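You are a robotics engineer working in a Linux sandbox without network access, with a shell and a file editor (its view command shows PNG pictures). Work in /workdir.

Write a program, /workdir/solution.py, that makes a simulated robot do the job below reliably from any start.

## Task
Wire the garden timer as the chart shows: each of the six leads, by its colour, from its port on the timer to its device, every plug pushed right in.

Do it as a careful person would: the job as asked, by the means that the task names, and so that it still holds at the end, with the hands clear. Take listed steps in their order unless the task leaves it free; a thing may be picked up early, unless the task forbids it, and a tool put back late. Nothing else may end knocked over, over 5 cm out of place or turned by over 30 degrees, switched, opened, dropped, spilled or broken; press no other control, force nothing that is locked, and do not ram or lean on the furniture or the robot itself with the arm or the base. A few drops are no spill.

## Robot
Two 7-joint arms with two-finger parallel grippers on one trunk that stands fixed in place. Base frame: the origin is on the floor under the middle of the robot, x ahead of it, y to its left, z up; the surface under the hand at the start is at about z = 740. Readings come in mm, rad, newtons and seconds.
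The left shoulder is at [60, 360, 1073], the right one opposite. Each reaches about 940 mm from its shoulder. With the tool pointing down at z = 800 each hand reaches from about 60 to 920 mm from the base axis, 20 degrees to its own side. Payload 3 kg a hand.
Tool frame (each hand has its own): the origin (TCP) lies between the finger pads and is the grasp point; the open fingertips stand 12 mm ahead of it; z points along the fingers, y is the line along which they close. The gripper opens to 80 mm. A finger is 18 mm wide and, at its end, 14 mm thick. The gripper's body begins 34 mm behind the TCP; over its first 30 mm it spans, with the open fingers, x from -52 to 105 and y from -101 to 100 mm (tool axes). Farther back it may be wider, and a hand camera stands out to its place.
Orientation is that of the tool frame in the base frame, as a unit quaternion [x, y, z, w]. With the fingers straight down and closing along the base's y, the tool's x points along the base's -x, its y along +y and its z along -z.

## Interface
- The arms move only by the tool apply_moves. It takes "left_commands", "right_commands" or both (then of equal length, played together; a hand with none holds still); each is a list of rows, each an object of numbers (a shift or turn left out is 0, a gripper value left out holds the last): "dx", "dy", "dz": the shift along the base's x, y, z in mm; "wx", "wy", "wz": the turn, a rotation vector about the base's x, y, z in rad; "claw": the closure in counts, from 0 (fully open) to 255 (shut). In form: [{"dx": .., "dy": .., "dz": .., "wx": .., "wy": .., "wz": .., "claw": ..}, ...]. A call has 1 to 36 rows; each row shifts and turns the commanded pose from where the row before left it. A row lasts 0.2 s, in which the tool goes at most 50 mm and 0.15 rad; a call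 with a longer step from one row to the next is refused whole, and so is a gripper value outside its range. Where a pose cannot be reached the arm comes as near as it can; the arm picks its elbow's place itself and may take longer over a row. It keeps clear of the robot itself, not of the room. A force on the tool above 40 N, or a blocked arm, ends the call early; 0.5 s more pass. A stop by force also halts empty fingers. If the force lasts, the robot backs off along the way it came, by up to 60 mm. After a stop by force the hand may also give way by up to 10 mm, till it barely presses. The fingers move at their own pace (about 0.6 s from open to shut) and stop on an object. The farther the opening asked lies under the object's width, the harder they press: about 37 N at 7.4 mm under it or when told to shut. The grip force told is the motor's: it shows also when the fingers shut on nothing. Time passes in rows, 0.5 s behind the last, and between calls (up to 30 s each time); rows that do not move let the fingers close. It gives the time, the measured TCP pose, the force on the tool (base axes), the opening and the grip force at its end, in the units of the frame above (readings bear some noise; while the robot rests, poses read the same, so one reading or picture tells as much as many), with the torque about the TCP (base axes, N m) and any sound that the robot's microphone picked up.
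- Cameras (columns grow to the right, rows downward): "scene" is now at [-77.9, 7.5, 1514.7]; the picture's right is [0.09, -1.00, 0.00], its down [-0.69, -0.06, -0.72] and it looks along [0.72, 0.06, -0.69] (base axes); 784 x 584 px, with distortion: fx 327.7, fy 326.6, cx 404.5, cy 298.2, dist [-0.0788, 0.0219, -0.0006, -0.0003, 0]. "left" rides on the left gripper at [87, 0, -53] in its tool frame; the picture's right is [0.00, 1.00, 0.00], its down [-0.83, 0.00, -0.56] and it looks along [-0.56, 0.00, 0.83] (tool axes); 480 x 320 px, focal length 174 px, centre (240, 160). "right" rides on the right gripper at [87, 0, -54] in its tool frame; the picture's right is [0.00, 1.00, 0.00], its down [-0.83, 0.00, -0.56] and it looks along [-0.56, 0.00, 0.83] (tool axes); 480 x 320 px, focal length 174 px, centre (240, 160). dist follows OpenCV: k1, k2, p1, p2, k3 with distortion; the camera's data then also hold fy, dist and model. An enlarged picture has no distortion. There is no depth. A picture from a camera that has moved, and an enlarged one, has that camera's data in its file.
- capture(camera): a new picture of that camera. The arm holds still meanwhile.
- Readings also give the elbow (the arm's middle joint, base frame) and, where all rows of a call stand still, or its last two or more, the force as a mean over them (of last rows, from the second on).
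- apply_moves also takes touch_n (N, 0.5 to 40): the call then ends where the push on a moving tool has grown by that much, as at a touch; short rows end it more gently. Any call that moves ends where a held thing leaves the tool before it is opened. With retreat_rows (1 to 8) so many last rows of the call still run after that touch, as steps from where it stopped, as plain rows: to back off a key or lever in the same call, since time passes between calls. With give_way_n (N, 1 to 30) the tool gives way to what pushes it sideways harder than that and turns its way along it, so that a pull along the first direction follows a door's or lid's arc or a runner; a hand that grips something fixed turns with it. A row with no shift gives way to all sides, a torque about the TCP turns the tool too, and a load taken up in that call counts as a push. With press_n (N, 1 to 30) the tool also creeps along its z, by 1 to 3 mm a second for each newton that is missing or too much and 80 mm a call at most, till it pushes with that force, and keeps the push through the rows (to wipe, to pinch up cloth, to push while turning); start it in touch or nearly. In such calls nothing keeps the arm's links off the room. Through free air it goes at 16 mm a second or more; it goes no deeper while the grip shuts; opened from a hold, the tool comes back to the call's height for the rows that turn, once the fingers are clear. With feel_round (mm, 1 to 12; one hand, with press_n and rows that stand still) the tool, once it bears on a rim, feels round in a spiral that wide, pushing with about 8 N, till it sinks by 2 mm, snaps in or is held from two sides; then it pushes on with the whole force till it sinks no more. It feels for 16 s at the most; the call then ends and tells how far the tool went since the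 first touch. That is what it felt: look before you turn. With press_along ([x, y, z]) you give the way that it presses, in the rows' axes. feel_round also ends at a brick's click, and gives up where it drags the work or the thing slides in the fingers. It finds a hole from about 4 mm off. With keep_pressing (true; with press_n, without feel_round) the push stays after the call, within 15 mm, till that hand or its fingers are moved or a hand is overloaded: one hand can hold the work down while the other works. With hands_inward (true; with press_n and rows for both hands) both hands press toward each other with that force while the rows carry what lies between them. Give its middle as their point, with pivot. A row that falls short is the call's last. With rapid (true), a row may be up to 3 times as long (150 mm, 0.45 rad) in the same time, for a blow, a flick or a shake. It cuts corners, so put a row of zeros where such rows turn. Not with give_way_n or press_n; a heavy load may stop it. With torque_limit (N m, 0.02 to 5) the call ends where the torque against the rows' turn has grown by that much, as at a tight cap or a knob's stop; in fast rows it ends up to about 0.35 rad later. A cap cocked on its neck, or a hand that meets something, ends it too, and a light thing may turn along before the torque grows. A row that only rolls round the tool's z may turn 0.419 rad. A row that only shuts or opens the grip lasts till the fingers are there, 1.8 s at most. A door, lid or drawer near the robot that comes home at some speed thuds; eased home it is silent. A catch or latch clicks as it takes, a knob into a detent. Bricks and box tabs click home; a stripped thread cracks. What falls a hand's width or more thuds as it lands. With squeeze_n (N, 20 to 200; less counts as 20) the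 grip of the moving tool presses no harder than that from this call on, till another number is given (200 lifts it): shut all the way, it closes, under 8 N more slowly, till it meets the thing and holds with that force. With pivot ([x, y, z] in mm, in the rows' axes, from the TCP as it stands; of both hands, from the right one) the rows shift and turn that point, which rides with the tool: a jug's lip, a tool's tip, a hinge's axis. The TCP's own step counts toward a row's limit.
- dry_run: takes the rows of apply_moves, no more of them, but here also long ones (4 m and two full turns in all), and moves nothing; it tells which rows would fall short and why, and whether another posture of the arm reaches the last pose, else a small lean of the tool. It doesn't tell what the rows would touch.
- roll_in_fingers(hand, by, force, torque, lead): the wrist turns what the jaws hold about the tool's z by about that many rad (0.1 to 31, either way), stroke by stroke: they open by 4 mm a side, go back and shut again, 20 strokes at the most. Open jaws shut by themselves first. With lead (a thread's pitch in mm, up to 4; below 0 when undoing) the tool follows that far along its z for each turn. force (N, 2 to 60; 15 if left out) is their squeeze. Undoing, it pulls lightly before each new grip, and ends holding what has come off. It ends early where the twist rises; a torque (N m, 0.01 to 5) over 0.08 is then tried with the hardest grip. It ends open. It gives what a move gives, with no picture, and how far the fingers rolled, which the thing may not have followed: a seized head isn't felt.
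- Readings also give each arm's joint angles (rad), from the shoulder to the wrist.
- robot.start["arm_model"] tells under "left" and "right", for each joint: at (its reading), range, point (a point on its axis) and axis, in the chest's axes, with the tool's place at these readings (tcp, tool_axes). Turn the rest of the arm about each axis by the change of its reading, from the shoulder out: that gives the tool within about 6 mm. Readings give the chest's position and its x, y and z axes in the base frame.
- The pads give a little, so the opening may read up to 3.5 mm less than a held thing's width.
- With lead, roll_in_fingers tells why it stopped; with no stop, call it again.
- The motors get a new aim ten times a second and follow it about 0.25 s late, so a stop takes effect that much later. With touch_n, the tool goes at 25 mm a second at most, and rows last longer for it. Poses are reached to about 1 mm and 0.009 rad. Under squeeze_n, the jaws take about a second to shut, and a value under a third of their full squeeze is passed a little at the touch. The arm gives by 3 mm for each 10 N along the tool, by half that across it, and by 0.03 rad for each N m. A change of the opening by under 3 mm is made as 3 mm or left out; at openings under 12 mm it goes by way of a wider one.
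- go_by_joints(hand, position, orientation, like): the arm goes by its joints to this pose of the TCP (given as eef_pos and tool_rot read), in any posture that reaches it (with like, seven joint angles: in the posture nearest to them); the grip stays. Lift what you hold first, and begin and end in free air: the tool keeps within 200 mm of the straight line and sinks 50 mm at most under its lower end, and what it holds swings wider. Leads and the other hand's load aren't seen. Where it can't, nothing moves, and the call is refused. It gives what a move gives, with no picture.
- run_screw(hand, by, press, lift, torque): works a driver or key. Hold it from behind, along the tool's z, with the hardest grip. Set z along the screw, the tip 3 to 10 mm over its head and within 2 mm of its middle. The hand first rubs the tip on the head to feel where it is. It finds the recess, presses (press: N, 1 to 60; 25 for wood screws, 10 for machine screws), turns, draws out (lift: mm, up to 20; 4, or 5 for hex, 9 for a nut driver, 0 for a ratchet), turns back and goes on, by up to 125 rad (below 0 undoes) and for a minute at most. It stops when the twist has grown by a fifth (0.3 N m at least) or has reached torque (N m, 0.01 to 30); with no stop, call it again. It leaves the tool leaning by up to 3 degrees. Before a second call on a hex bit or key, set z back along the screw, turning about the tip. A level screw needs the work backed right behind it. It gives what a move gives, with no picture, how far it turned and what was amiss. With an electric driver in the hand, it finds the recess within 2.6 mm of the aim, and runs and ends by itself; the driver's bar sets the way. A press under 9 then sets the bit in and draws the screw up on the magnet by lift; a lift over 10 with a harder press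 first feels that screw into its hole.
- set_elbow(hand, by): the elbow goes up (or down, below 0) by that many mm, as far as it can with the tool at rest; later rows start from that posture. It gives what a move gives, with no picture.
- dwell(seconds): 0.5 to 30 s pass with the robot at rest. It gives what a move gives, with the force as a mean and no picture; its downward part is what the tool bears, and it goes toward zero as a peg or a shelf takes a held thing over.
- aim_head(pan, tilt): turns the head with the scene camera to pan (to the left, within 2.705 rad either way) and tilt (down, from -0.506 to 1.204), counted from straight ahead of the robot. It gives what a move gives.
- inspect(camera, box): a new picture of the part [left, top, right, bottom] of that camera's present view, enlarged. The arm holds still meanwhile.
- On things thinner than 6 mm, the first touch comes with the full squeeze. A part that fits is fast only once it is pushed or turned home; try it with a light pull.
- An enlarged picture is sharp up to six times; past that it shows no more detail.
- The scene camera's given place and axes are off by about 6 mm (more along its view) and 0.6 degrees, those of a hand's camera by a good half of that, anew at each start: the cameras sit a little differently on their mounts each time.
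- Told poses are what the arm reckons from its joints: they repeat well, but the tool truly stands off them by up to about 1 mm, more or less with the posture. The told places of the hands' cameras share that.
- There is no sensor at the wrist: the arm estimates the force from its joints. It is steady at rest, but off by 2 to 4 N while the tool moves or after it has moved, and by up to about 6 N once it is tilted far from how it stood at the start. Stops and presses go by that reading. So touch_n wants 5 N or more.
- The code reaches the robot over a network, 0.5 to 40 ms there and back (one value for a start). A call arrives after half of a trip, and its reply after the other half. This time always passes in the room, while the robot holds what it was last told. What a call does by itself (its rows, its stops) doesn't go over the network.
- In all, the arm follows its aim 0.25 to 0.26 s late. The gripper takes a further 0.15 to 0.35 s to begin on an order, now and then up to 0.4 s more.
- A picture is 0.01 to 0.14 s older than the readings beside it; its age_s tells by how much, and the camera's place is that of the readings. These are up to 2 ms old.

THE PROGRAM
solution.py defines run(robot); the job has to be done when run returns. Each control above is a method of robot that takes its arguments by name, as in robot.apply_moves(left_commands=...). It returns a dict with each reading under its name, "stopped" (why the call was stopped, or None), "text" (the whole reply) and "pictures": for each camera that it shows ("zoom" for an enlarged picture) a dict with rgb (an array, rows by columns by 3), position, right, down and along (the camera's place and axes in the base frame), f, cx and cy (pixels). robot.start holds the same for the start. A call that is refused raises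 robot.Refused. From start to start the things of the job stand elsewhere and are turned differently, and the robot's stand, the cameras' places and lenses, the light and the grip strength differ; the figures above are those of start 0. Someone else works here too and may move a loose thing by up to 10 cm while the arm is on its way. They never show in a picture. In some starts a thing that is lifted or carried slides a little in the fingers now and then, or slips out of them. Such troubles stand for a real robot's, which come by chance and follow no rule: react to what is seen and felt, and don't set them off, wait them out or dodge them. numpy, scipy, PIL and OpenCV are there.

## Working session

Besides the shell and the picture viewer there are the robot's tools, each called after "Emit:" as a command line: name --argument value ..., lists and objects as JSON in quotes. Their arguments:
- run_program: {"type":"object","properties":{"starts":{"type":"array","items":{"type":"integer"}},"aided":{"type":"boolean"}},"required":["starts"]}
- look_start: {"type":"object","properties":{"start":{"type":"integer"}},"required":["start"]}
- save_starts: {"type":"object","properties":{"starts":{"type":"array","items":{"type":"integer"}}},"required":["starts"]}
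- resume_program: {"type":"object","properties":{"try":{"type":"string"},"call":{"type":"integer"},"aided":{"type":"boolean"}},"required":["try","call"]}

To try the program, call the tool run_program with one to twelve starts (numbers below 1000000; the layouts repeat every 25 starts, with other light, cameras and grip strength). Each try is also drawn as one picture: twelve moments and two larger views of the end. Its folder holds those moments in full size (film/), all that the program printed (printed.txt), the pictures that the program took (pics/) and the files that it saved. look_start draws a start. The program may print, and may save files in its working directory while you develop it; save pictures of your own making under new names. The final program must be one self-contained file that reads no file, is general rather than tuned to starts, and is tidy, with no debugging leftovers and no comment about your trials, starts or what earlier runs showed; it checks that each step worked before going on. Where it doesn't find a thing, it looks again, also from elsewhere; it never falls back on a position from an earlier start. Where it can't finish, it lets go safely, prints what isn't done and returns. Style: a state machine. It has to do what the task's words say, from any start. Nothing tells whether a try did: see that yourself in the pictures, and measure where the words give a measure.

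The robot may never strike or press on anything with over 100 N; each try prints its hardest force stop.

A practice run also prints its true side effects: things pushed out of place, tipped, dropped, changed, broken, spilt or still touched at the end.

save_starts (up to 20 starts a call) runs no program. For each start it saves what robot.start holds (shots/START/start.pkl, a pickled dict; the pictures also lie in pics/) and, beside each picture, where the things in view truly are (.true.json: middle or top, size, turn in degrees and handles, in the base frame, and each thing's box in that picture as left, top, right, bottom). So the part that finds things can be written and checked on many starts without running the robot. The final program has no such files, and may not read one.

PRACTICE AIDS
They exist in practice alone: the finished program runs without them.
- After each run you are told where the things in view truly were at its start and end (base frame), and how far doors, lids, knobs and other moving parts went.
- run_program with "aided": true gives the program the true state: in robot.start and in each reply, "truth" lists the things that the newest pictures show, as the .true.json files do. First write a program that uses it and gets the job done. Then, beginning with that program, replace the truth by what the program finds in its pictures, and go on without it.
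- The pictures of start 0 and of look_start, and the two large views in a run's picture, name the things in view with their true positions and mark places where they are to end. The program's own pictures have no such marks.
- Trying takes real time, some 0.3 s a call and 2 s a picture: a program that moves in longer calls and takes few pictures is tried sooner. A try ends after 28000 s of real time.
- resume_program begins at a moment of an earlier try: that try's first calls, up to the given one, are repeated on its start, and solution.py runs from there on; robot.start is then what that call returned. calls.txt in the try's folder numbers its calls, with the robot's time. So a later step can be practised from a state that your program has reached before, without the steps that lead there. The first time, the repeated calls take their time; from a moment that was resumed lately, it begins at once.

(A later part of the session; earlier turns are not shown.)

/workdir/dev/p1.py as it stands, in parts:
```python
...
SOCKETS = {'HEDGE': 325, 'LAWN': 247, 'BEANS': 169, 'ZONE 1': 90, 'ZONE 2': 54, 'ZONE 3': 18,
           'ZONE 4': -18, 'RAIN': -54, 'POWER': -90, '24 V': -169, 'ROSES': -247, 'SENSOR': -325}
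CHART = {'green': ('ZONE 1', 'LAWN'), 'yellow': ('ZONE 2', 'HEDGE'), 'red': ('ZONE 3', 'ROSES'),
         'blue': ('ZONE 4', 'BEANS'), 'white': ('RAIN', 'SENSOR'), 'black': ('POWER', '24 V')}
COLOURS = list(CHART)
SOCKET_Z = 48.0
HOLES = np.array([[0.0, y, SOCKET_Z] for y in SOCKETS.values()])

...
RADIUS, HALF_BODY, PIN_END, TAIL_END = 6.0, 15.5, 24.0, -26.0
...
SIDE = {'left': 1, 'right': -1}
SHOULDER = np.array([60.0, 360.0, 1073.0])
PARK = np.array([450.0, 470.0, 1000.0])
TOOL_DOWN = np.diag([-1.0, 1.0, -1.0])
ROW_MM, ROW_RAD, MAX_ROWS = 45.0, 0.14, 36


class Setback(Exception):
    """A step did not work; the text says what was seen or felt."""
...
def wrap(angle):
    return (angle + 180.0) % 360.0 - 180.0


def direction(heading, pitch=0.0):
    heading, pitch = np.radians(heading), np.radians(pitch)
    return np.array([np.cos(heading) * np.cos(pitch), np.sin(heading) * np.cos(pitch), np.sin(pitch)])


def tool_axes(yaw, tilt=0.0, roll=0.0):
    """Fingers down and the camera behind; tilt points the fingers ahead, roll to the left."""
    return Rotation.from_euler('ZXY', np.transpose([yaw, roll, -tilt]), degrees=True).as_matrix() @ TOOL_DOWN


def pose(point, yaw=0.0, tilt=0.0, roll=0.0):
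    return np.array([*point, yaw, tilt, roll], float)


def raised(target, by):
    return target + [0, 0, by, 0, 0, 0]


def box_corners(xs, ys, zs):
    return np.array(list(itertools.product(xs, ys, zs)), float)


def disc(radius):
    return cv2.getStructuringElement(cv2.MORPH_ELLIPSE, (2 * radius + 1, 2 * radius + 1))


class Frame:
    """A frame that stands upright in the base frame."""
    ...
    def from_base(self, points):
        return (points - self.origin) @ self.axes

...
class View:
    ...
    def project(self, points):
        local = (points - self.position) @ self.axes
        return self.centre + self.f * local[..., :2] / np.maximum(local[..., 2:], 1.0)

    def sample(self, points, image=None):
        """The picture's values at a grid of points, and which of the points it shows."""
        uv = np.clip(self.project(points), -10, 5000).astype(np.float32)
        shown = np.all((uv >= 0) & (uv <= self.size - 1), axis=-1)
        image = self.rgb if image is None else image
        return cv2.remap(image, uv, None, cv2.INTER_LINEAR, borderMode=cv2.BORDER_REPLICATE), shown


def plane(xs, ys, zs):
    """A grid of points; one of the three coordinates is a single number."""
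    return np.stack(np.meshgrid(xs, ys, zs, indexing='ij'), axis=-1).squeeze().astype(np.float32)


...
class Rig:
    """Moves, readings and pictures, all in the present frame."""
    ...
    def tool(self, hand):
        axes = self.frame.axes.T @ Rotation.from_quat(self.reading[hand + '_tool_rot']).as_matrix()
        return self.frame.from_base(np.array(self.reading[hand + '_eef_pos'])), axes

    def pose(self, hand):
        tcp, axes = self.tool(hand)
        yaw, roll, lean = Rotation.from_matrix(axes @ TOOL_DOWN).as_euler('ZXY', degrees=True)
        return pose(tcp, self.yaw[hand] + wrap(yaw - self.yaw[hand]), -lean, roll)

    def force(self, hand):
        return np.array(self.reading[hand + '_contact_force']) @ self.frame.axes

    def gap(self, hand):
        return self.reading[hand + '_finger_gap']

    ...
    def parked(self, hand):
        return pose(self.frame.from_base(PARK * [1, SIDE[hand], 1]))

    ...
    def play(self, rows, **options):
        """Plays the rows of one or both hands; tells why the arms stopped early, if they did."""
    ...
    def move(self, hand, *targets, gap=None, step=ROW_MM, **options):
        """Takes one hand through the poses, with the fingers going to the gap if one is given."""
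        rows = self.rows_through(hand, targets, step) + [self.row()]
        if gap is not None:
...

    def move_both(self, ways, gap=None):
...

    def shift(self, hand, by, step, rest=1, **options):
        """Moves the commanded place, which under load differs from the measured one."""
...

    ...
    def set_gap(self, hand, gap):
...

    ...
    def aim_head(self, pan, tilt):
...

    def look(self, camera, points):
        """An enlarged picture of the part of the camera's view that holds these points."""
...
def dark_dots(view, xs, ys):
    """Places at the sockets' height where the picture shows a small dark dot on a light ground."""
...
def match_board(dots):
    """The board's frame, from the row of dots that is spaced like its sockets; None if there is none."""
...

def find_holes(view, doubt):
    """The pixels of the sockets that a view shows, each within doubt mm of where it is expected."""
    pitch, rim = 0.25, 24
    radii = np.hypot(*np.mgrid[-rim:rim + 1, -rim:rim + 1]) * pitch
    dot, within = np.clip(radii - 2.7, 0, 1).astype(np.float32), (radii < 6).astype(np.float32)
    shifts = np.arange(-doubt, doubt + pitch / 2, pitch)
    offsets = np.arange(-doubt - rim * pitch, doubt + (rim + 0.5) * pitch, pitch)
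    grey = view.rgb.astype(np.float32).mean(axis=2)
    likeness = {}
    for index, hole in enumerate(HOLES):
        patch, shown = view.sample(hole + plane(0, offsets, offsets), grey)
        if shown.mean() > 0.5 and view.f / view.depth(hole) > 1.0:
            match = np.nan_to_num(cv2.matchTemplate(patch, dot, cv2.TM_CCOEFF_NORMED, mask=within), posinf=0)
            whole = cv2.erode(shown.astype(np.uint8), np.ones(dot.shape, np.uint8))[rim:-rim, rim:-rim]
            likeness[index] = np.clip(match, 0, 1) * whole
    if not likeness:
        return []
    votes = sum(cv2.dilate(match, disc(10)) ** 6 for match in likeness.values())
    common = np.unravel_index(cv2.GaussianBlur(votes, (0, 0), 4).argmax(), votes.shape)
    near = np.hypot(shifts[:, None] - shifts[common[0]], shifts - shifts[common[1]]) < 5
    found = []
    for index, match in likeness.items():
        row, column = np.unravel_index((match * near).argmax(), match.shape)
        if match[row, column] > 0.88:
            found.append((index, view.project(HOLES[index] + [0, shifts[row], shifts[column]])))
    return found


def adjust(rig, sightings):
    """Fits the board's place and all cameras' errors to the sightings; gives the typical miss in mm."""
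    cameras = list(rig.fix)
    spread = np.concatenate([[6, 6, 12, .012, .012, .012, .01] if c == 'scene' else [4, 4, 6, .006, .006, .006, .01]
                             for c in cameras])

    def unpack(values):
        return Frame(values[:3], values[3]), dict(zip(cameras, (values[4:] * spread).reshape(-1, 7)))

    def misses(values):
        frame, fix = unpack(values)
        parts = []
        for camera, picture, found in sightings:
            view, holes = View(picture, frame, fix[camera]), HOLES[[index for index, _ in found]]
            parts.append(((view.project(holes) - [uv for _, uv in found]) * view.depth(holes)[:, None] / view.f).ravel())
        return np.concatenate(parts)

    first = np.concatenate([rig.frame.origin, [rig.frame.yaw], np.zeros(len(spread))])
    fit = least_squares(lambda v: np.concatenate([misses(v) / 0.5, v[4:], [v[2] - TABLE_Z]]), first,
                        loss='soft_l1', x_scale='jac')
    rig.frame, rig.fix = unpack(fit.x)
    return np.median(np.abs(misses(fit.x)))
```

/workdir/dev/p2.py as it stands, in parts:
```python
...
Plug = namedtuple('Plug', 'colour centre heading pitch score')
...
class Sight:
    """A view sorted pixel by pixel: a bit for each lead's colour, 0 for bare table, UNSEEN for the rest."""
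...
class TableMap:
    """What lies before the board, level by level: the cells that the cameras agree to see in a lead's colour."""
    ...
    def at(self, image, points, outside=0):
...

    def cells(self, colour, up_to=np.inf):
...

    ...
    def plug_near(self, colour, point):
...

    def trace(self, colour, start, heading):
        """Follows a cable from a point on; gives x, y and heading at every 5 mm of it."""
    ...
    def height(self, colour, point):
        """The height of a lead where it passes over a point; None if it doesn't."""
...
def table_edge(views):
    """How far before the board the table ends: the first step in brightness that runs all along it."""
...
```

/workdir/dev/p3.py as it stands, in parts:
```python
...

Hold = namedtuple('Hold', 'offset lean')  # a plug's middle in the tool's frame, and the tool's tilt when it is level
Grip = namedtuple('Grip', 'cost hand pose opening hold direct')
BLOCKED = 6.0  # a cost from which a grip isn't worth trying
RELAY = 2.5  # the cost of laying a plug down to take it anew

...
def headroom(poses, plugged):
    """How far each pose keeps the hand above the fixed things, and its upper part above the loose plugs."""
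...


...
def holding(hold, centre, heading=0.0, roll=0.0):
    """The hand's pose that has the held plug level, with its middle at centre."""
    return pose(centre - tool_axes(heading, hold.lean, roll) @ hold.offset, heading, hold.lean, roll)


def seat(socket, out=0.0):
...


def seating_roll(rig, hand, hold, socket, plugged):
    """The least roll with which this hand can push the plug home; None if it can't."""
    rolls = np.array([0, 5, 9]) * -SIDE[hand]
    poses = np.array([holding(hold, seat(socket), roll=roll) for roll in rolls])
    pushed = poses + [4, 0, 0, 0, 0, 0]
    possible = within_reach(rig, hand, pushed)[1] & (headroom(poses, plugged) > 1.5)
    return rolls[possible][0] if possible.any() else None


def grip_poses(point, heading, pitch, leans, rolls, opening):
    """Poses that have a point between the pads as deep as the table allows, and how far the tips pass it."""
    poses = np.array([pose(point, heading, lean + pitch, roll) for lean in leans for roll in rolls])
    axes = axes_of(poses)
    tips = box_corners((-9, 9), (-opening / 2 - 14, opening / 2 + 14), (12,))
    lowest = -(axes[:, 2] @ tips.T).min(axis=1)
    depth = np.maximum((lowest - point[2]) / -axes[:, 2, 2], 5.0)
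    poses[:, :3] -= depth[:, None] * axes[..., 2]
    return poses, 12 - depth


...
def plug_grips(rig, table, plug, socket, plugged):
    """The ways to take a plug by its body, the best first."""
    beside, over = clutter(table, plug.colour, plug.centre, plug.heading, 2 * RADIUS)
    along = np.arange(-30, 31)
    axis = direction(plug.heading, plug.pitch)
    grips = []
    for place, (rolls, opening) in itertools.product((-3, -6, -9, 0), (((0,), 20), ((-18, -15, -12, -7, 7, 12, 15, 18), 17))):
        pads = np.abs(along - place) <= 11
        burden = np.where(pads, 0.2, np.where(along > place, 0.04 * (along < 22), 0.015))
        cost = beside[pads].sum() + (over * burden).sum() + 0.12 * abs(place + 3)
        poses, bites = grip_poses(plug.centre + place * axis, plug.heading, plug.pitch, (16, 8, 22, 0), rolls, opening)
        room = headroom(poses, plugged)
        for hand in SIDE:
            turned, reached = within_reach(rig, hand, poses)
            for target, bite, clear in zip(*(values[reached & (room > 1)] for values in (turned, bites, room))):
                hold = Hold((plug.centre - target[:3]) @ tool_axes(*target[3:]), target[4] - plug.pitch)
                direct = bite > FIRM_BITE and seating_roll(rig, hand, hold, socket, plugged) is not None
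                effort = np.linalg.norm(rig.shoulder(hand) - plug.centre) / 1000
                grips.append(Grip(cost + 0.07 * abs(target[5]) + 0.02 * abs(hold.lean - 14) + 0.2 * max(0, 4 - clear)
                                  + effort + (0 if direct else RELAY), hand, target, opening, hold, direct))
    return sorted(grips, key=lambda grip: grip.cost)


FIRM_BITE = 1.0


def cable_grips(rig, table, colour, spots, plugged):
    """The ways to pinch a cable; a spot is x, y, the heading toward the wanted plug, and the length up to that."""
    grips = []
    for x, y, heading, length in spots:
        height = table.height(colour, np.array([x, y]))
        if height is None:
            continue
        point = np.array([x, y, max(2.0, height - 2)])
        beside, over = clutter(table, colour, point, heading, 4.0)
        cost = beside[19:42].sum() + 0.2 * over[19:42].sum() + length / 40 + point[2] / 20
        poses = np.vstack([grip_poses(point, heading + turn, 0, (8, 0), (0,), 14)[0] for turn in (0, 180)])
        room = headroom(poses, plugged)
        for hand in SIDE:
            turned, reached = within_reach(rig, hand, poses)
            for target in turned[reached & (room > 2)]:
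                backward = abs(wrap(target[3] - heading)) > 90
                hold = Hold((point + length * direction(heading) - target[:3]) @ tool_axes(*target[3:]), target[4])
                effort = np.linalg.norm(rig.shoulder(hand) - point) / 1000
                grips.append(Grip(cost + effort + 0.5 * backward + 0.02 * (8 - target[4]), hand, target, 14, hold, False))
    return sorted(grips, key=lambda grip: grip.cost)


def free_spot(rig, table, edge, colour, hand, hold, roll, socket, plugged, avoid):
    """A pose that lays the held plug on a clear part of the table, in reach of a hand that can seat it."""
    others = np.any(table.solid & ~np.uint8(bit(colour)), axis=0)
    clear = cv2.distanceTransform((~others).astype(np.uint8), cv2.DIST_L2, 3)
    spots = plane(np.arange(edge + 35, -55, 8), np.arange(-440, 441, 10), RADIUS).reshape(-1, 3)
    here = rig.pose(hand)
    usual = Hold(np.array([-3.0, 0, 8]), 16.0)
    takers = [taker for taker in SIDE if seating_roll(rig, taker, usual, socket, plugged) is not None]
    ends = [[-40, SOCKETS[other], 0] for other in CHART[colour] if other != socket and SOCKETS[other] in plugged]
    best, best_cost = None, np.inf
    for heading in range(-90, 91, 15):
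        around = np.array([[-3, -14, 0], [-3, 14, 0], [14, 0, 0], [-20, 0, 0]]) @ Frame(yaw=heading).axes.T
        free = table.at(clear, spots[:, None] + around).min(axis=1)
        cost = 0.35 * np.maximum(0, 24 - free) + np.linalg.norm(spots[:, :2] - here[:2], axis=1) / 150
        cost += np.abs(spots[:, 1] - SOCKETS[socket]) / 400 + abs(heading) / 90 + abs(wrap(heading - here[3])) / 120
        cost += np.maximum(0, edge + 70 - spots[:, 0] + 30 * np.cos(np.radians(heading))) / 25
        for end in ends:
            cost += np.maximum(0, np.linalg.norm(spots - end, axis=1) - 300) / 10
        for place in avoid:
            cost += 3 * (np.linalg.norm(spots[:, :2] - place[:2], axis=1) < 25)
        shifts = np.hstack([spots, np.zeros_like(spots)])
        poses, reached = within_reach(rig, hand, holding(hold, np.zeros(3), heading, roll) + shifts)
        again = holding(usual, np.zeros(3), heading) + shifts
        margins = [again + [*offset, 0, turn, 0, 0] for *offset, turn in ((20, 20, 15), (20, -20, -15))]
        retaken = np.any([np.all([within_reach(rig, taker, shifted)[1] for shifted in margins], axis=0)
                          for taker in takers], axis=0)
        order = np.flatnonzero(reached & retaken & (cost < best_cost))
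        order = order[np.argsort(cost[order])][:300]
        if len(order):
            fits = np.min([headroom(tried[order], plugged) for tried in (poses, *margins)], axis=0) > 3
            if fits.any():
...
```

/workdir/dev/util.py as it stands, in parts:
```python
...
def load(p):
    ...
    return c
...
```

```bash
cd /workdir/dev && python - <<'E'
s=open('p1.py').read()
a=s.index('def find_holes'); b=s.index('def adjust')
s=s[:a]+'''def find_holes(view, doubt):
    """The pixels of the sockets that a view shows; doubt is how far off they may be, sideways and in height."""
    pitch, rim = 0.25, 24
    radii = np.hypot(*np.mgrid[-rim:rim + 1, -rim:rim + 1]) * pitch
    dot, within = np.clip(radii - 2.7, 0, 1).astype(np.float32), (radii < 6).astype(np.float32)
    ys, zs = (np.arange(-reach / pitch - rim, reach / pitch + rim + 1) * pitch for reach in doubt)
    grey = view.rgb.astype(np.float32).mean(axis=2)
    likeness = {}
    for index, hole in enumerate(HOLES):
        patch, shown = view.sample(hole + plane(0, ys, zs), grey)
        if shown.mean() > 0.4 and view.f / view.depth(hole) > 1.0:
            match = np.nan_to_num(cv2.matchTemplate(patch, dot, cv2.TM_CCOEFF_NORMED, mask=within), posinf=0)
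            whole = cv2.erode(shown.astype(np.uint8), np.ones(dot.shape, np.uint8))[rim:-rim, rim:-rim]
            likeness[index] = np.clip(match, 0, 1) * whole
    if not likeness:
        return []
    ys, zs = ys[rim:-rim], zs[rim:-rim]
    votes = sum(cv2.dilate(match, disc(10)) ** 6 for match in likeness.values())
    common = np.unravel_index(cv2.GaussianBlur(votes, (0, 0), 4).argmax(), votes.shape)
    near = np.hypot(ys[:, None] - ys[common[0]], zs - zs[common[1]]) < 5
    found = []
    for index, match in likeness.items():
        row, column = np.unravel_index((match * near).argmax(), match.shape)
        if match[row, column] > 0.88:
            found.append((index, view.project(HOLES[index] + [0, ys[row], zs[column]])))
    return found


'''+s[b:]
s=s.replace("COLOURS = list(CHART)\n","COLOURS = list(CHART)\nCOLOUR_OF = {socket: colour for colour, pair in CHART.items() for socket in pair}\n")
s=s.replace("SHOULDER = np","OTHER = {'left': 'right', 'right': 'left'}\nSHOULDER = np")
s=s.replace("ROW_MM, ROW_RAD, MAX_ROWS = 45.0, 0.14, 36\n","ROW_MM, ROW_RAD, MAX_ROWS = 45.0, 0.14, 36\nSTIFFNESS = 3.3  # N for each mm that the arm gives\n")
open('p1.py','w').write(s)

s=open('p3.py').read()
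s=s.replace('''Hold = namedtuple('Hold', 'offset lean')  # a plug's middle in the tool's frame, and the tool's tilt when it is level
''','''# A hold: the plug's middle in the tool's frame, and the tool's tilt and yaw when the plug points level along x.
Hold = namedtuple('Hold', 'offset lean turn')
USUAL_HOLD = Hold(np.array([-3.0, 0.0, 8.0]), 16.0, 0.0)
''')
s=s.replace('''    return pose(centre - tool_axes(heading, hold.lean, roll) @ hold.offset, heading, hold.lean, roll)
''','''    angles = heading + hold.turn, hold.lean, roll
    return pose(centre - tool_axes(*angles) @ hold.offset, *angles)


def hold_of(plug, hand_pose):
    backward = abs(wrap(hand_pose[3] - plug.heading)) > 90
    return Hold((plug.centre - hand_pose[:3]) @ tool_axes(*hand_pose[3:]),
                hand_pose[4] + (plug.pitch if backward else -plug.pitch), 180.0 * backward)
''')
s=s.replace('''    rolls = np.array([0, 5, 9]) * -SIDE[hand]
''','''    if hold.turn:
        return None
    rolls = np.array([0, 5, 9]) * -SIDE[hand]
''')
s=s.replace('''    poses = np.array([pose(point, heading, lean + pitch, roll) for lean in leans for roll in rolls])
''','''    poses = np.array([pose(point, heading + turn, lean + sign * pitch, roll)
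                      for turn, sign in ((0, 1), (180, -1)) for lean in leans for roll in rolls])
''')
s=s.replace('''                hold = Hold((plug.centre - target[:3]) @ tool_axes(*target[3:]), target[4] - plug.pitch)
''','''                hold = hold_of(plug, target)
''')
s=s.replace('''+ effort + (0 if direct else RELAY), hand''','''+ effort + hold.turn / 180 + (0 if direct else RELAY), hand''')
s=s.replace('''        poses = np.vstack([grip_poses(point, heading + turn, 0, (8, 0), (0,), 14)[0] for turn in (0, 180)])
''','''        poses = grip_poses(point, heading, 0, (8, 0), (0,), 14)[0]
        plug = Plug(colour, point + length * direction(heading), heading, 0.0, 0.0)
''')
s=s.replace('''                backward = abs(wrap(target[3] - heading)) > 90
                hold = Hold((point + length * direction(heading) - target[:3]) @ tool_axes(*target[3:]), target[4])
''','''                hold = hold_of(plug, target)
''')
s=s.replace("cost + effort + 0.5 * backward + 0.02 * (8 - target[4])","cost + effort + hold.turn / 360 + 0.02 * (8 - hold.lean)")
s=s.replace("    usual = Hold(np.array([-3.0, 0, 8]), 16.0)\n","").replace("usual,","USUAL_HOLD,")
s=s.replace("hand, hold, roll, socket, plugged, avoid","hand, hold, socket, plugged, avoid").replace("np.zeros(3), heading, roll)","np.zeros(3), heading)")
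s=s.replace("abs(wrap(heading - here[3])) / 120","abs(wrap(heading + hold.turn - here[3])) / 120")
s=s.replace("\n\nFIRM_BITE = 1.0\n","").replace("RELAY = 2.5 ","FIRM_BITE = 1.0  # mm by which the fingertips must pass a plug's axis to push it home\nRELAY = 2.5 ")
open('p3.py','w').write(s)
E
cat > p4.py <<'E'


# ---------------------------------------------------------------- the job

# A step: the plug to move (None if it isn't seen), its socket, the grip, and the cable's spots if that is gripped.
Step = namedtuple('Step', 'cost colour plug socket grip spots')
Failure = namedtuple('Failure', 'colour place by_cable')
LEAD_ORDER = ('red', 'black', 'white', 'yellow', 'green', 'blue')  # the leads that lie next to the board go first
LOOKOUT = np.array([700.0, 260.0, 1020.0])
CARRY_X, CARRY_Z = -100.0, 72.0
PUSH_N, SNAG_N = 30.0, 14.0
MAX_ROUNDS = 70


class Wiring:
    """The job as a state machine: each state is a method that returns the next one."""

    def __init__(self, robot):
        self.rig = Rig(robot)
        self.head_aims = [(0.0, 0.75), (0.3, 0.65), (-0.3, 0.65), (0.0, 0.55)]
        self.calibrated, self.edge, self.table = False, None, None
        self.plugged, self.loose, self.failures = {}, {}, []
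        self.step, self.hand, self.grip, self.hold = None, None, None, None
        self.rounds = self.pushes = self.troubles = 0

    def run(self):
        state = self.find_board
        while state:
            try:
                state = state()
            except (Setback, self.rig.robot.Refused) as why:
                print(f'{state.__name__}: {why}')
                self.troubles += 1
                state = self.recover if self.troubles < 2 * MAX_ROUNDS else None
        undone = [f'{COLOUR_OF[socket]} to {socket}' for socket in SOCKETS if not self.is_home(socket)]
        print('Not done: ' + ', '.join(undone) if undone else 'All twelve plugs are seen right in.')

    def is_home(self, socket):
        return self.plugged.get(socket, np.inf) < 1.8

    def plugged_places(self):
        return [SOCKETS[socket] for socket in self.plugged]

    def sight(self, camera, points):
        view = self.rig.look(camera, points)
        return Sight(view, self.edge, (*self.rig.tool(camera), self.rig.gap(camera)) if camera in SIDE else None)

    # ------------------------------------------------------------ looking

    def find_board(self):
        """Finds the row of sockets with the head's camera."""
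        rig = self.rig
        rig.frame = Frame()
        rig.move_both({hand: [rig.parked(hand)] for hand in SIDE})
        dots, self.shots = [], []
        for y in (-330, 0, 330):
            view = rig.look('scene', box_corners((650, 950), (y - 230, y + 230), (SOCKET_Z,)))
            dots.append(dark_dots(view, np.arange(620.0, 980.0), np.arange(y - 200.0, y + 200.0)))
            self.shots.append(('scene', view.picture))
        frame = match_board(np.vstack(dots))
        if frame is None:
            raise Setback("the sockets aren't seen")
        rig.frame = frame
        return self.calibrate

    def calibrate(self):
        """Looks at the sockets with both hands, to place the board and to correct all three cameras."""
        rig = self.rig
        for yaw, tilt, distance, z in ((0, 15, 170, 200), (30, 20, 110, 110), (0, 35, 130, 120),
                                       (-30, 20, 110, 110), (0, 0, 75, 130)):
            rig.move_both({hand: [pose([0, 200 * side, z] - distance * direction(yaw), yaw, tilt)]
                           for hand, side in SIDE.items()})
            for (hand, side), span in itertools.product(SIDE.items(), ((0, 190), (150, 345))):
                self.shots.append((hand, rig.look(hand, box_corners((0,), np.multiply(span, side), (25, 70))).picture))
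        for doubt in ((14, 26), (10, 10), (4, 4)):
            sightings = [(camera, picture, find_holes(rig.view(camera, picture), doubt)) for camera, picture in self.shots]
            if min(sum(len(found) for own, _, found in sightings if own == camera) for camera in rig.fix) < 6:
                raise Setback('a camera sees too few sockets')
            miss = adjust(rig, [sighting for sighting in sightings if sighting[2]])
        if miss > 0.5:
            raise Setback(f'the cameras disagree by {miss:.1f} mm')
        self.go_to_lookouts()
        self.edge = table_edge([rig.look('scene', box_corners((-350, -140), (y - 170, y + 170), (0,))) for y in (-310, 0, 310)])
        self.calibrated = True
        return self.survey

    def go_to_lookouts(self):
        rig, ways = self.rig, {}
        for hand, side in SIDE.items():
            here = rig.pose(hand)
            place = rig.frame.from_base(LOOKOUT * [1, side, 1]) * [0, 1, 1] + [-75, 0, 0]
            ways[hand] = [raised(here, max(0, 130 - here[2])), pose(place, 0, -8)]
        rig.move_both(ways, gap=80)

    def survey(self):
        """Maps the table with all three cameras: which plugs are in, and where the others lie."""
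        rig = self.rig
        self.rounds += 1
        self.go_to_lookouts()
        depth = (self.edge - 10, 10)
        sights = [self.sight('scene', box_corners(depth, (y - 175, y + 175), (0,))) for y in (-320, 0, 320)]
        for hand, side in SIDE.items():
            for span in ((-330, 30), (-90, 250), (190, 520)):
                sights.append(self.sight(hand, box_corners(depth, np.multiply(span, side), (0,))))
        self.table = TableMap(sights, (self.edge, -520), (0, 520))
        self.check_sockets()
        self.loose = {colour: self.table.plugs(colour, sum(socket not in self.plugged for socket in pair))
                      for colour, pair in CHART.items() if not set(pair) <= set(self.plugged)}
        return self.choose

    def check_sockets(self):
        """Notes for each socket with a plug in it how far that still stands out."""
        rig, names = self.rig, list(SOCKETS)
        for group in (names[:2], names[2:4], names[4:8], names[8:10], names[10:]):
            group = [socket for socket in group if socket in self.plugged]
            if not group:
                continue
            hand = min(SIDE, key=lambda own: abs(rig.pose(own)[1] - SOCKETS[group[0]]))
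            span = SOCKETS[group[0]] + 25, SOCKETS[group[-1]] - 25
            sight = self.sight(hand, box_corners((-80, 10), span, (SOCKET_Z,)))
            empty = [names[index] for index, _ in find_holes(sight.view, (2, 2))]
            for socket in group:
                score, out = seen_in_socket([sight], COLOUR_OF[socket], SOCKETS[socket])
                if socket in empty or (score < 0.4 and not self.is_home(socket)):
                    print(f'No plug is seen in {socket}.')
                    del self.plugged[socket]
                elif score >= 0.4:
                    self.plugged[socket] = out

    # ------------------------------------------------------------ deciding

    def choose(self):
        """Picks the plug to move next, and how."""
        if all(map(self.is_home, SOCKETS)) or self.rounds > MAX_ROUNDS:
            return self.finish
        for socket in self.plugged:
            if not self.is_home(socket):
                return self.plan_second_push(socket)
        steps = [step for colour in self.loose for step in self.steps_for(colour)]
        if not steps:
            raise Setback('no plug or cable can be gripped')
        self.step = min(steps, key=lambda step: step.cost)
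        self.hand = self.step.grip.hand
        return self.approach

    def steps_for(self, colour):
        empty = [socket for socket in CHART[colour] if socket not in self.plugged]
        plugs = self.loose[colour]
        delay = 1.2 * LEAD_ORDER.index(colour) + (2.0 if len(empty) == 2 else 0.0)
        steps = []
        for plug, socket in itertools.product(plugs, empty):
            cost = delay + self.awkwardness(plug, socket, empty)
            step = Step(cost, colour, plug, socket, None, None)
            steps += self.with_best_grip(step, self.table, SIDE)
            path = self.table.trace(colour, plug.centre + TAIL_END * direction(plug.heading), plug.heading + 180)
            spots = [(x, y, heading + 180, 5 * index - TAIL_END) for index, (x, y, heading) in enumerate(path)][2:40]
            steps += self.with_best_grip(step._replace(cost=cost + BLOCKED + RELAY, spots=spots), self.table, SIDE)
        if len(plugs) < len(empty):
            ends = [(plug.centre, plug.heading) for plug in plugs]
            ends += [(seat(socket), 0.0) for socket in CHART[colour] if socket in self.plugged]
            for centre, heading in ends:
                path = self.table.trace(colour, centre + TAIL_END * direction(heading), heading + 180)
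                spots = [(*spot, 5 * (len(path) - index) - TAIL_END) for index, spot in enumerate(path)][10:]
                step = Step(delay + BLOCKED + 2 * RELAY, colour, None, empty[0], None, spots)
                steps += self.with_best_grip(step, self.table, SIDE)
        return steps

    def awkwardness(self, plug, socket, empty):
        """Each end of a U-shaped lead is to stay on its own side, and the end nearer the board goes first."""
        others = [other for other in self.loose[plug.colour] if other is not plug]
        if len(empty) == 1 or not others:
            return abs(SOCKETS[socket] - plug.centre[1]) / 300
        mean_axis = direction(plug.heading) + direction(others[0].heading)
        on_the_left = np.cross(mean_axis, plug.centre - others[0].centre)[2] > 0
        crossed = on_the_left != (SOCKETS[socket] == max(SOCKETS[name] for name in empty))
        return abs(SOCKETS[socket] - plug.centre[1]) / 300 + 3.0 * crossed + 1.5 * (plug.centre[0] < others[0].centre[0])

    def with_best_grip(self, step, table, hands):
        """The step with its best grip, in a list; the list is empty if there is none."""
        by_cable = step.spots is not None
        if by_cable:
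            grips = cable_grips(self.rig, table, step.colour, step.spots, self.plugged_places())
        else:
            grips = plug_grips(self.rig, table, step.plug, step.socket, self.plugged_places())
        failed = [failure.place for failure in self.failures if (failure.colour, failure.by_cable) == (step.colour, by_cable)]
        steps = [step._replace(grip=grip, cost=step.cost + grip.cost
                               + 4 * sum(np.linalg.norm(grip.pose[:2] - place[:2]) < 18 for place in failed))
                 for grip in grips if grip.hand in hands]
        return sorted(steps, key=lambda step: step.cost)[:1]

    def plan_second_push(self, socket):
        others = [SOCKETS[name] for name in self.plugged if name != socket]
        for lean, hand in itertools.product((16.0, 24.0), sorted(SIDE, key=lambda own: -SIDE[own] * SOCKETS[socket])):
            hold = USUAL_HOLD._replace(lean=lean)
            if seating_roll(self.rig, hand, hold, socket, others) == 0:
                plug = Plug(COLOUR_OF[socket], seat(socket, min(self.plugged.pop(socket), 8.0)), 0.0, 0.0, 1.0)
                grip = Grip(0.0, hand, holding(hold, plug.centre), 20, hold, True)
                self.hand, self.step = hand, Step(0.0, plug.colour, plug, socket, grip, None)
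                return self.regrip
        del self.plugged[socket]
        raise Setback(f'no hand reaches {socket}')

    # ------------------------------------------------------------ taking a plug

    def approach(self):
        """Looks at the place from three sides on the way down, and plans the grip anew on what that shows."""
        rig, hand, step = self.rig, self.hand, self.step
        target = step.grip.pose
        place = (target[:3] if step.spots else step.plug.centre) * [1, 1, 0]
        aside = 55 * SIDE[hand] * direction(target[3] + 90)
        stops = [pose(place + aside + [0, 0, 160], target[3], 6), pose(place - aside + [0, 0, 150], target[3], 6),
                 raised(target, 85) * [1, 1, 1, 1, 1, 0] - [*85 * np.sin(np.radians(target[5])) * direction(target[3] + 90), 0, 0, 0]]
        sights = []
        for stop in stops:
            rig.move_both({hand: [stop], OTHER[hand]: [rig.parked(OTHER[hand])]}, gap=step.grip.opening)
            sights.append(self.sight(hand, place + box_corners((-55, 55), (-55, 55), (0, 15))))
        near = TableMap(sights, place[:2] - 65, place[:2] + 65)
        if step.spots:
            step = step._replace(spots=self.spots_again(near, place))
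        else:
            plug = near.plug_near(step.colour, step.plug.centre)
            if plug.score < 0.55 or np.linalg.norm(plug.centre - step.plug.centre) > 12:
                raise Setback(f"the {step.colour} plug isn't seen where it was")
            step = step._replace(plug=plug)
        again = [found for found in self.with_best_grip(step, near, [hand]) if abs(found.grip.pose[3] - target[3]) < 100]
        if not again or again[0].grip.cost > max(BLOCKED + RELAY, step.grip.cost + 2):
            raise Setback(f'the fingers have no room at the {step.colour} lead')
        self.step = again[0]
        return self.take

    def spots_again(self, near, place):
        """The cable's spots around a place, as the nearer map shows them."""
        spots = [spot for spot in self.step.spots if np.linalg.norm(spot[:2] - place[:2]) < 30]
        x, y, heading, length = spots[0]
        turn = 180 * (spots[-1][3] > length)
        shifts = np.arange(-6.0, 6.1)[:, None] * direction(heading + 90) + [x, y, 0]
        hits = near.at(near.cells(self.step.colour), shifts)
        if not hits.any():
            raise Setback(f"the {self.step.colour} cable isn't seen where it was")
        path = near.trace(self.step.colour, shifts[hits > 0].mean(axis=0), heading + turn)[:13]
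        return [(x, y, along - turn, length + (5 if turn else -5) * index) for index, (x, y, along) in enumerate(path)][1:]

    def take(self):
        """Lowers the open fingers till they touch, and shuts them."""
        rig, hand, step = self.rig, self.hand, self.step
        target = step.grip.pose
        up = np.append(-tool_axes(target[3], 0, target[5])[:, 2], np.zeros(3))
        rig.move(hand, target + 70 * up, gap=step.grip.opening)
        rig.move(hand, target + 22 * up, step=12)
        if rig.miss(hand, target + 22 * up) > 4:
            raise Setback(f"the {hand} hand doesn't reach the {step.colour} lead")
        rig.move(hand, target + 10 * up, target - 2.5 * up, step=2.5, touch_n=6)
        if (rig.pose(hand) - target) @ up > 5:
            raise Setback(f'the fingers met something beside the {step.colour} lead')
        self.hold = step.grip.hold if step.spots else hold_of(step.plug, rig.pose(hand))
        rig.set_gap(hand, 0)
        self.check_grip()
        return self.draw_out if step.spots else self.lift

    def check_grip(self):
        gap, (least, most) = self.rig.gap(self.hand), (0.8, 6.0) if self.step.spots else (7.5, 12.8)
        if not least < gap < most:
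            self.hold = None
            raise Setback(f'the fingers stand {gap:.1f} mm apart on the {self.step.colour} lead')

    def carry(self, *targets, limit=SNAG_N):
        stopped = self.rig.move(self.hand, *targets, step=5, touch_n=limit)
        self.check_grip()
        if stopped:
            raise Setback(f'the {self.step.colour} lead was held up: {stopped}')

    def lift(self):
        """Draws the plug up and back, away from the board."""
        plug, here = self.step.plug, self.rig.pose(self.hand)
        up = -tool_axes(here[3], 0, here[5])[:, 2]
        back = -8 * direction(plug.heading) * (abs(plug.heading) < 100)
        above = [min(plug.centre[0] + back[0], CARRY_X), plug.centre[1] + back[1], CARRY_Z]
        self.carry(here + [*22 * up + back, 0, 0, 0], holding(self.hold, above, here[3] - self.hold.turn))
        return self.bring if self.step.grip.direct else self.lay_down

    def draw_out(self):
        """Pulls a lead out by its cable, so that its plug comes free."""
        rig, hand, step = self.rig, self.hand, self.step
        here = rig.pose(hand)
        near_plug = step.plug is not None and np.linalg.norm(self.hold.offset) < 85
        way = -direction(here[3] - self.hold.turn) * (40 if near_plug else 80 if step.plug else 130)
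        end = raised(here, 45) + [*way, 0, 0, 0]
        end[:2] = np.clip(end[0], self.edge + 30, CARRY_X - 15), np.clip(end[1], -420, 420)
        self.carry(raised(here, 8), (raised(here, 8) + raised(end, -30)) / 2, end)
        if near_plug:
            return self.lay_down
        rig.move(hand, raised(end, -38), step=4, touch_n=7)
        return self.let_go

    def lay_down(self):
        """Lays the plug on a clear spot, to take it anew from there."""
        rig, hand, step, hold = self.rig, self.hand, self.step, self.hold
        avoid = [failure.place for failure in self.failures if failure.colour == step.colour] + [step.plug.centre]
        target = free_spot(rig, self.table, self.edge, step.colour, hand, hold, step.socket, self.plugged_places(), avoid)
        if target is None:
            raise Setback(f'there is no clear spot for the {step.colour} plug')
        here = rig.pose(hand)
        self.carry(raised(here, max(0, target[2] + 60 - here[2])), raised(target, 60))
        rig.move(hand, raised(target, 1), step=4, touch_n=7)
        return self.let_go

    def let_go(self):
        rig, hand = self.rig, self.hand
        rig.set_gap(hand, 20)
        self.hold = None
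        here = rig.pose(hand)
        rig.move(hand, here + [*-45 * tool_axes(here[3], 0, here[5])[:, 2], 0, 0, 0], step=10)
        self.step = None
        return self.survey

    # ------------------------------------------------------------ plugging in

    def bring(self):
        """Carries the plug to before its socket."""
        self.carry(holding(self.hold, [CARRY_X, SOCKETS[self.step.socket], CARRY_Z - 6]))
        self.pushes = 0
        return self.measure

    def measure(self):
        """Sees how the plug sits between the fingers."""
        rig, hand, colour = self.rig, self.hand, self.step.colour
        here = rig.pose(hand)
        centre = here[:3] + tool_axes(*here[3:]) @ self.hold.offset
        sight = self.sight(hand, centre + box_corners((-45, 35), (-30, 30), (0,)))
        plug = fit_plug([sight], Plug(colour, centre, here[3], here[4] - self.hold.lean, 0.0), (4, 0.7, 2, 1.5, 8))
        if plug.score > 0.35:
            self.hold = hold_of(plug, here)
        return self.insert

    def insert(self):
        """Sets the pin before the hole; after a miss it feels for the hole."""
        rig, hand, socket = self.rig, self.hand, self.step.socket
        roll = seating_roll(rig, hand, self.hold, socket, self.plugged_places())
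        if roll is None or self.pushes == 3:
            self.note_failure()
            return self.lay_down
        before = holding(self.hold, seat(socket, 12.5), roll=roll)
        self.carry(before + [-10, 0, 18, 0, 0, 0], before + [-2, 0, 0, 0, 0, 0], limit=10)
        rig.move(hand, before)
        if self.pushes:
            along = [float(part) for part in rig.frame.axes[:, 0]]
            rig.play({hand: [rig.row()] * 10}, press_n=20, press_along=along, feel_round=4 if self.pushes == 1 else 7)
        return self.push

    def regrip(self):
        """Takes hold of a plug that stands out of its socket."""
        rig, hand, grip = self.rig, self.hand, self.step.grip
        rig.move_both({hand: [raised(grip.pose, 70)], OTHER[hand]: [rig.parked(OTHER[hand])]}, gap=grip.opening)
        if rig.move(hand, grip.pose, step=4, touch_n=8):
            raise Setback(f'the fingers met something beside {self.step.socket}')
        rig.set_gap(hand, 0)
        self.hold, self.pushes = grip.hold, 0
        self.check_grip()
        return self.push

    def push(self):
        """Pushes the plug home, and sees whether it went in."""
        rig, hand, socket = self.rig, self.hand, self.step.socket
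        self.pushes += 1
        for _ in range(9):
            push = -rig.force(hand)[0]
            out = seat(socket)[0] - (rig.tool(hand)[0] + rig.tool(hand)[1] @ self.hold.offset)[0]
            if push > PUSH_N - 1.5 or out < -4:
                break
            rig.shift(hand, [np.clip((PUSH_N + 1 - push) / STIFFNESS, 1, 7), 0, 0], step=2, rest=2)
        rig.shift(hand, rig.force(hand) * [0.85, 0.4, 0.4] / STIFFNESS, step=3, rest=1)
        self.check_grip()
        sight = self.sight(hand, seat(socket) + box_corners((-45, 25), (-25, 25), (0,)))
        score, seen_out = seen_in_socket([sight], self.step.colour, SOCKETS[socket])
        if (seen_out if score > 0.6 else out) < 4:
            self.plugged[socket] = np.inf
            return self.let_go
        self.carry(rig.pose(hand) - [12, 0, 0, 0, 0, 0], limit=30)
        return self.bring_back

    def bring_back(self):
        self.carry(holding(self.hold, [CARRY_X, SOCKETS[self.step.socket], CARRY_Z - 6]))
        return self.measure

    # ------------------------------------------------------------ setbacks and the end

    def note_failure(self):
        self.failures.append(Failure(self.step.colour, self.step.grip.pose[:3], self.step.spots is not None))

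    def recover(self):
        """Sets down what the hand holds, and goes back to looking."""
        rig = self.rig
        if not self.calibrated:
            if not self.head_aims:
                return None
            rig.aim_head(*self.head_aims.pop(0))
            return self.find_board
        if self.step is None:
            return self.survey
        self.note_failure()
        if self.hold is not None:
            self.hold = None
            here = rig.pose(self.hand)
            way = [raised(here, -drop) for drop in np.arange(0, max(1, here[2] - 16), 4)]
            clear = np.cumprod(headroom(np.array(way), self.plugged_places()) > 2).sum()
            rig.move(self.hand, way[max(0, clear - 1)], step=4, touch_n=7)
        return self.let_go

    def finish(self):
        self.rig.move_both({hand: [self.rig.parked(hand)] for hand in SIDE})


def run(robot):
    Wiring(robot).run()
E
cat > hook.py <<'E'


# ======== DEV HOOK
import time, pickle, sys
_PAL=np.array([[0,200,0],[255,230,0],[255,0,0],[0,80,255],[255,255,255],[0,0,0]])
def _paint(T):
    im=np.full(T.shape+(3,),120,np.uint8)
    for lv,layer in zip(T.LEVELS,T.solid):
        for i in range(6): im[(layer>>i)&1>0]=_PAL[i] if lv<12 else (_PAL[i]*0.55+np.array([110,50,110])).astype(np.uint8)
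    return im
def _f(x): return np.round(np.array(x,float),1).tolist()
_LOG=open('log.txt','w')
def _log(*a):
    print(*a,file=_LOG); _LOG.flush()
def _spy(name,fmt):
    f=globals()[name]
    def g(*a,**k):
        r=f(*a,**k); _log('     ',name,fmt(r,*a)); return r
    globals()[name]=g
_seen=seen_in_socket
_SEEN=[]
def seen_in_socket(s,c,y):
    r=_seen(s,c,y); _SEEN.append(f'{c[:3]}{y}:{r[0]:.2f}/{r[1]:.1f}'); return r
_TM=TableMap.__init__
_MAPS=[]
def _tm(self,*a):
    _TM(self,*a); _MAPS[:]=[self]
TableMap.__init__=_tm
_NCALL=[0]
class _Count:
    def __init__(s,r): s.r=r; s.start=r.start; s.Refused=r.Refused; s.truth=None
    def __getattr__(s,n):
        f=getattr(s.r,n)
        def g(**k):
            _NCALL[0]+=1
            r=f(**k)
            if r.get('truth'): s.truth=r['truth']
            if r.get('stopped') and n=='apply_moves': _log('      stopped:',r['stopped'][:110])
            if 'feel_round' in k: _log('      feel:',[l for l in r['text'].split('\n') if l.split(':')[0] not in r])
            return r
        return g
_DEV={}
def _wrap(name):
    f=getattr(Wiring,name)
    def g(self):
        t0=time.time(); c0=_NCALL[0]; err=None; nxt=None; _SEEN.clear(); rig=self.rig
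        if name=='survey' and self.calibrated:
            pickle.dump(dict(call=c0,frame=(rig.frame.origin,rig.frame.yaw),fix=rig.fix,mount=rig.mount,edge=self.edge,plugged=dict(self.plugged),failures=[tuple(x) for x in self.failures],rounds=self.rounds,yaw=dict(rig.yaw),lens=rig.lens if self.rounds==0 else None),open(f'state{self.rounds+1:02d}.pkl','wb'))
        prior=self.hold
        try: nxt=f(self)
        except Exception as e: err=e
        h=self.hand; x=''
        st=self.step
        if name=='calibrate': x=f'{_f(rig.frame.origin)} {rig.frame.yaw:.2f} edge {self.edge}'
        if name=='survey' and not err:
            x=f'R{self.rounds} in {len(self.plugged)} '+' '.join(_SEEN)+' | '+' '.join(f'{c[:3]}({p.centre[0]:.0f},{p.centre[1]:.0f},{p.centre[2]:.0f} h{p.heading:.0f} {p.score:.2f})' for c in self.loose for p in self.loose[c])
            im=_paint(self.table)
            for c in self.loose:
                for p in self.loose[c]:
                    a=(p.centre[:2]-self.table.low)[::-1]; b=a+direction(p.heading)[1::-1]*35
                    cv2.line(im,tuple(a.astype(int)),tuple(b.astype(int)),(0,255,255),1)
            cv2.imwrite(f'map{self.rounds:02d}.png',im[::-1,::-1,::-1])
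            S=self.table.sights
            cv2.imwrite(f'top{self.rounds:02d}.jpg',_mosaic(S[:3])[...,::-1])
            if _DEV.get('keep',1): pickle.dump([(s.view.picture,'scene' if i<3 else 'left' if i<6 else 'right',None if i<3 else (*rig.tool('left' if i<6 else 'right'),80)) for i,s in enumerate(S)],open(f'survey{self.rounds:02d}.pkl','wb'))
        if name in('choose','approach') and st and st.grip:
            x=f'{st.colour}->{st.socket} {h} cost {st.cost:.1f}/{st.grip.cost:.1f} {"CABLE" if st.spots else "direct" if st.grip.direct else "RELAY"} {_f(st.grip.pose)}'+(f' plug {_f(st.plug.centre)} h{st.plug.heading:.0f} p{st.plug.pitch:.0f} s{st.plug.score:.2f}' if st.plug else '')
        if name=='approach' and _MAPS and _MAPS[0] is not self.table:
            m=_MAPS[0]
            cv2.imwrite(f'near{self.rounds:02d}.jpg',np.hstack([s.view.rgb for s in m.sights]+[cv2.resize(_paint(m)[::-1,::-1],(320,320),interpolation=cv2.INTER_NEAREST)])[...,::-1])
        if name in('take','lift','bring','insert','push','lay_down','draw_out','regrip','bring_back'):
            x=f'{_f(rig.pose(h))} gap {rig.gap(h)} F {_f(rig.force(h))} '+' '.join(_SEEN)
        if name=='measure': x=f'prior {_f(prior.offset)} {prior.lean:.0f} now {_f(self.hold.offset)} {self.hold.lean:.0f} s{_DEV.get("score",0):.2f}'
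        if name in('measure','push') and rig.robot.truth and st:
            tr=rig.robot.truth; tr=tr['things'] if isinstance(tr,dict) else tr
            tcp,ax=rig.tool(h)
            c=[rig.frame.from_base(np.array(t['centre'])) for t in tr if t['name']==st.colour+' plug']
            if c:
                c=min(c,key=lambda p:np.linalg.norm(p-tcp)); x+=f' TRUE {_f((c-tcp)@ax)} at {_f(c-seat(st.socket))}'
        if name in('measure','push'): cv2.imwrite(f'{name}{self.rounds:02d}_{self.pushes}.jpg',_DEV['last'].view.rgb[...,::-1])
        _log(f'#{c0} t{rig.reading["t"]:.0f} {time.time()-t0:.0f}s {name}',x,f'!!! {err}' if err else '')
        if err: raise err
        if name=='survey' and self.rounds>=_DEV.get('stop',99): return None
        return nxt
    g.__name__=name
    setattr(Wiring,name,g)
def _mosaic(S):
    g=plane(np.arange(40.,-290,-1)*1,np.arange(500.,-500,-1),10); out=np.zeros(g.shape,np.uint8)
    for s in S:
        im,sh=s.view.sample(g); out[sh]=im[sh]
    return out
_sight=Wiring.sight
def _s(self,*a):
    _DEV['last']=_sight(self,*a); return _DEV['last']
Wiring.sight=_s
_fit=fit_plug
def fit_plug(*a,**k):
    r=_fit(*a,**k); _DEV['score']=r.score; return r
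for _n in 'find_board calibrate survey choose approach take lift draw_out lay_down let_go bring measure insert regrip push bring_back recover finish'.split():
    if hasattr(Wiring,_n): _wrap(_n)
def run(robot):
    w=Wiring(_Count(robot))
    if _DEV.get('resume'):
        d,n=_DEV['resume']; s=pickle.load(open(f'/workdir/runs/{d}/state{n:02d}.pkl','rb')); rig=w.rig
        rig.frame=Frame(*s['frame']); rig.fix=s['fix']; rig.mount=s['mount']; rig.yaw=s['yaw']
        rig.lens=pickle.load(open(f'/workdir/runs/{_DEV.get("first",d)}/state01.pkl','rb'))['lens']
        w.edge=s['edge']; w.plugged=s['plugged']; w.failures=[Failure(*x) for x in s['failures']]; w.rounds=s['rounds']; w.calibrated=True
        _NCALL[0]=s['call']; w.find_board=w.survey
    w.run()
    print('rounds',w.rounds,'troubles',w.troubles,'t',w.rig.reading['t'])
E
cat > mk.sh <<'E'
#!/bin/bash
cd /workdir
cat dev/p1.py dev/p2.py dev/p3.py dev/p4.py dev/hook.py > solution.py
echo "_DEV.update($1)" >> solution.py
python -m pyflakes solution.py 2>/dev/null | head; python -c "import ast;ast.parse(open('solution.py').read())"
E
chmod +x mk.sh; ./mk.sh "stop=5"
```

```text
(no output)
```

Emit:
run_program --starts '[0]' --aided true

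```text
start 0: the program ran to its end; ended at 254 s after 197 calls; force stops 0; side effects: none; picture: runs/011_start0/film.png
truly, at the start (base frame, mm): green lead middle [658.0, -194.0, 742.0]; green plug middle [641.0, -27.0, 746.0], turned 174.0 degrees; green plug middle [677.0, -91.0, 746.0], turned -162.0 degrees; yellow lead middle [657.0, 251.0, 742.0]; yellow plug middle [638.0, 84.0, 746.0], turned 172.0 degrees; yellow plug middle [673.0, 148.0, 746.0], turned 175.0 degrees; red lead middle [720.0, 340.0, 742.0]; red plug middle [706.0, 173.0, 746.0], turned 177.0 degrees; red plug middle [739.0, 238.0, 746.0], turned 5.0 degrees; blue lead middle [593.0, -222.0, 742.0]; blue plug middle [569.0, -56.0, 746.0], turned 47.0 degrees; blue plug middle [606.0, -119.0, 746.0], turned 129.0 degrees; white lead middle [558.0, 270.0, 742.0]; white plug middle [596.0, 107.0, 746.0], turned -167.0 degrees; white plug middle [607.0, 179.0, 746.0], turned -165.0 degrees; black lead middle [697.0, -103.0, 746.0]
truly, at the end (base frame, mm): green lead middle [658.0, -194.0, 742.0]; green plug middle [641.0, -27.0, 746.0], turned 174.0 degrees; green plug middle [677.0, -91.0, 746.0], turned -154.0 degrees; yellow lead middle [691.0, 312.0, 766.0]; yellow plug middle [762.0, 154.0, 787.0], turned -126.0 degrees; yellow plug middle [762.0, 425.0, 787.0], turned 96.0 degrees; red lead middle [721.0, 340.0, 742.0]; red plug middle [706.0, 173.0, 746.0], turned 177.0 degrees; red plug middle [739.0, 238.0, 746.0], turned 5.0 degrees; blue lead middle [593.0, -222.0, 742.0]; blue plug middle [572.0, -57.0, 746.0], turned 180.0 degrees; blue plug middle [605.0, -119.0, 746.0], turned 33.0 degrees; white lead middle [644.0, -83.0, 760.0]; white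 plug middle [762.0, -225.0, 787.0], turned -82.0 degrees; white plug middle [741.0, 69.0, 747.0], turned 146.0 degrees; black lead middle [698.0, -103.0, 746.0]
No plug is seen in RAIN.
Not done: green to LAWN, blue to BEANS, green to ZONE 1, red to ZONE 3, blue to ZONE 4, white to RAIN, black to POWER, black to 24 V, red to ROSES
rounds 5 troubles 0 t 253.0
```

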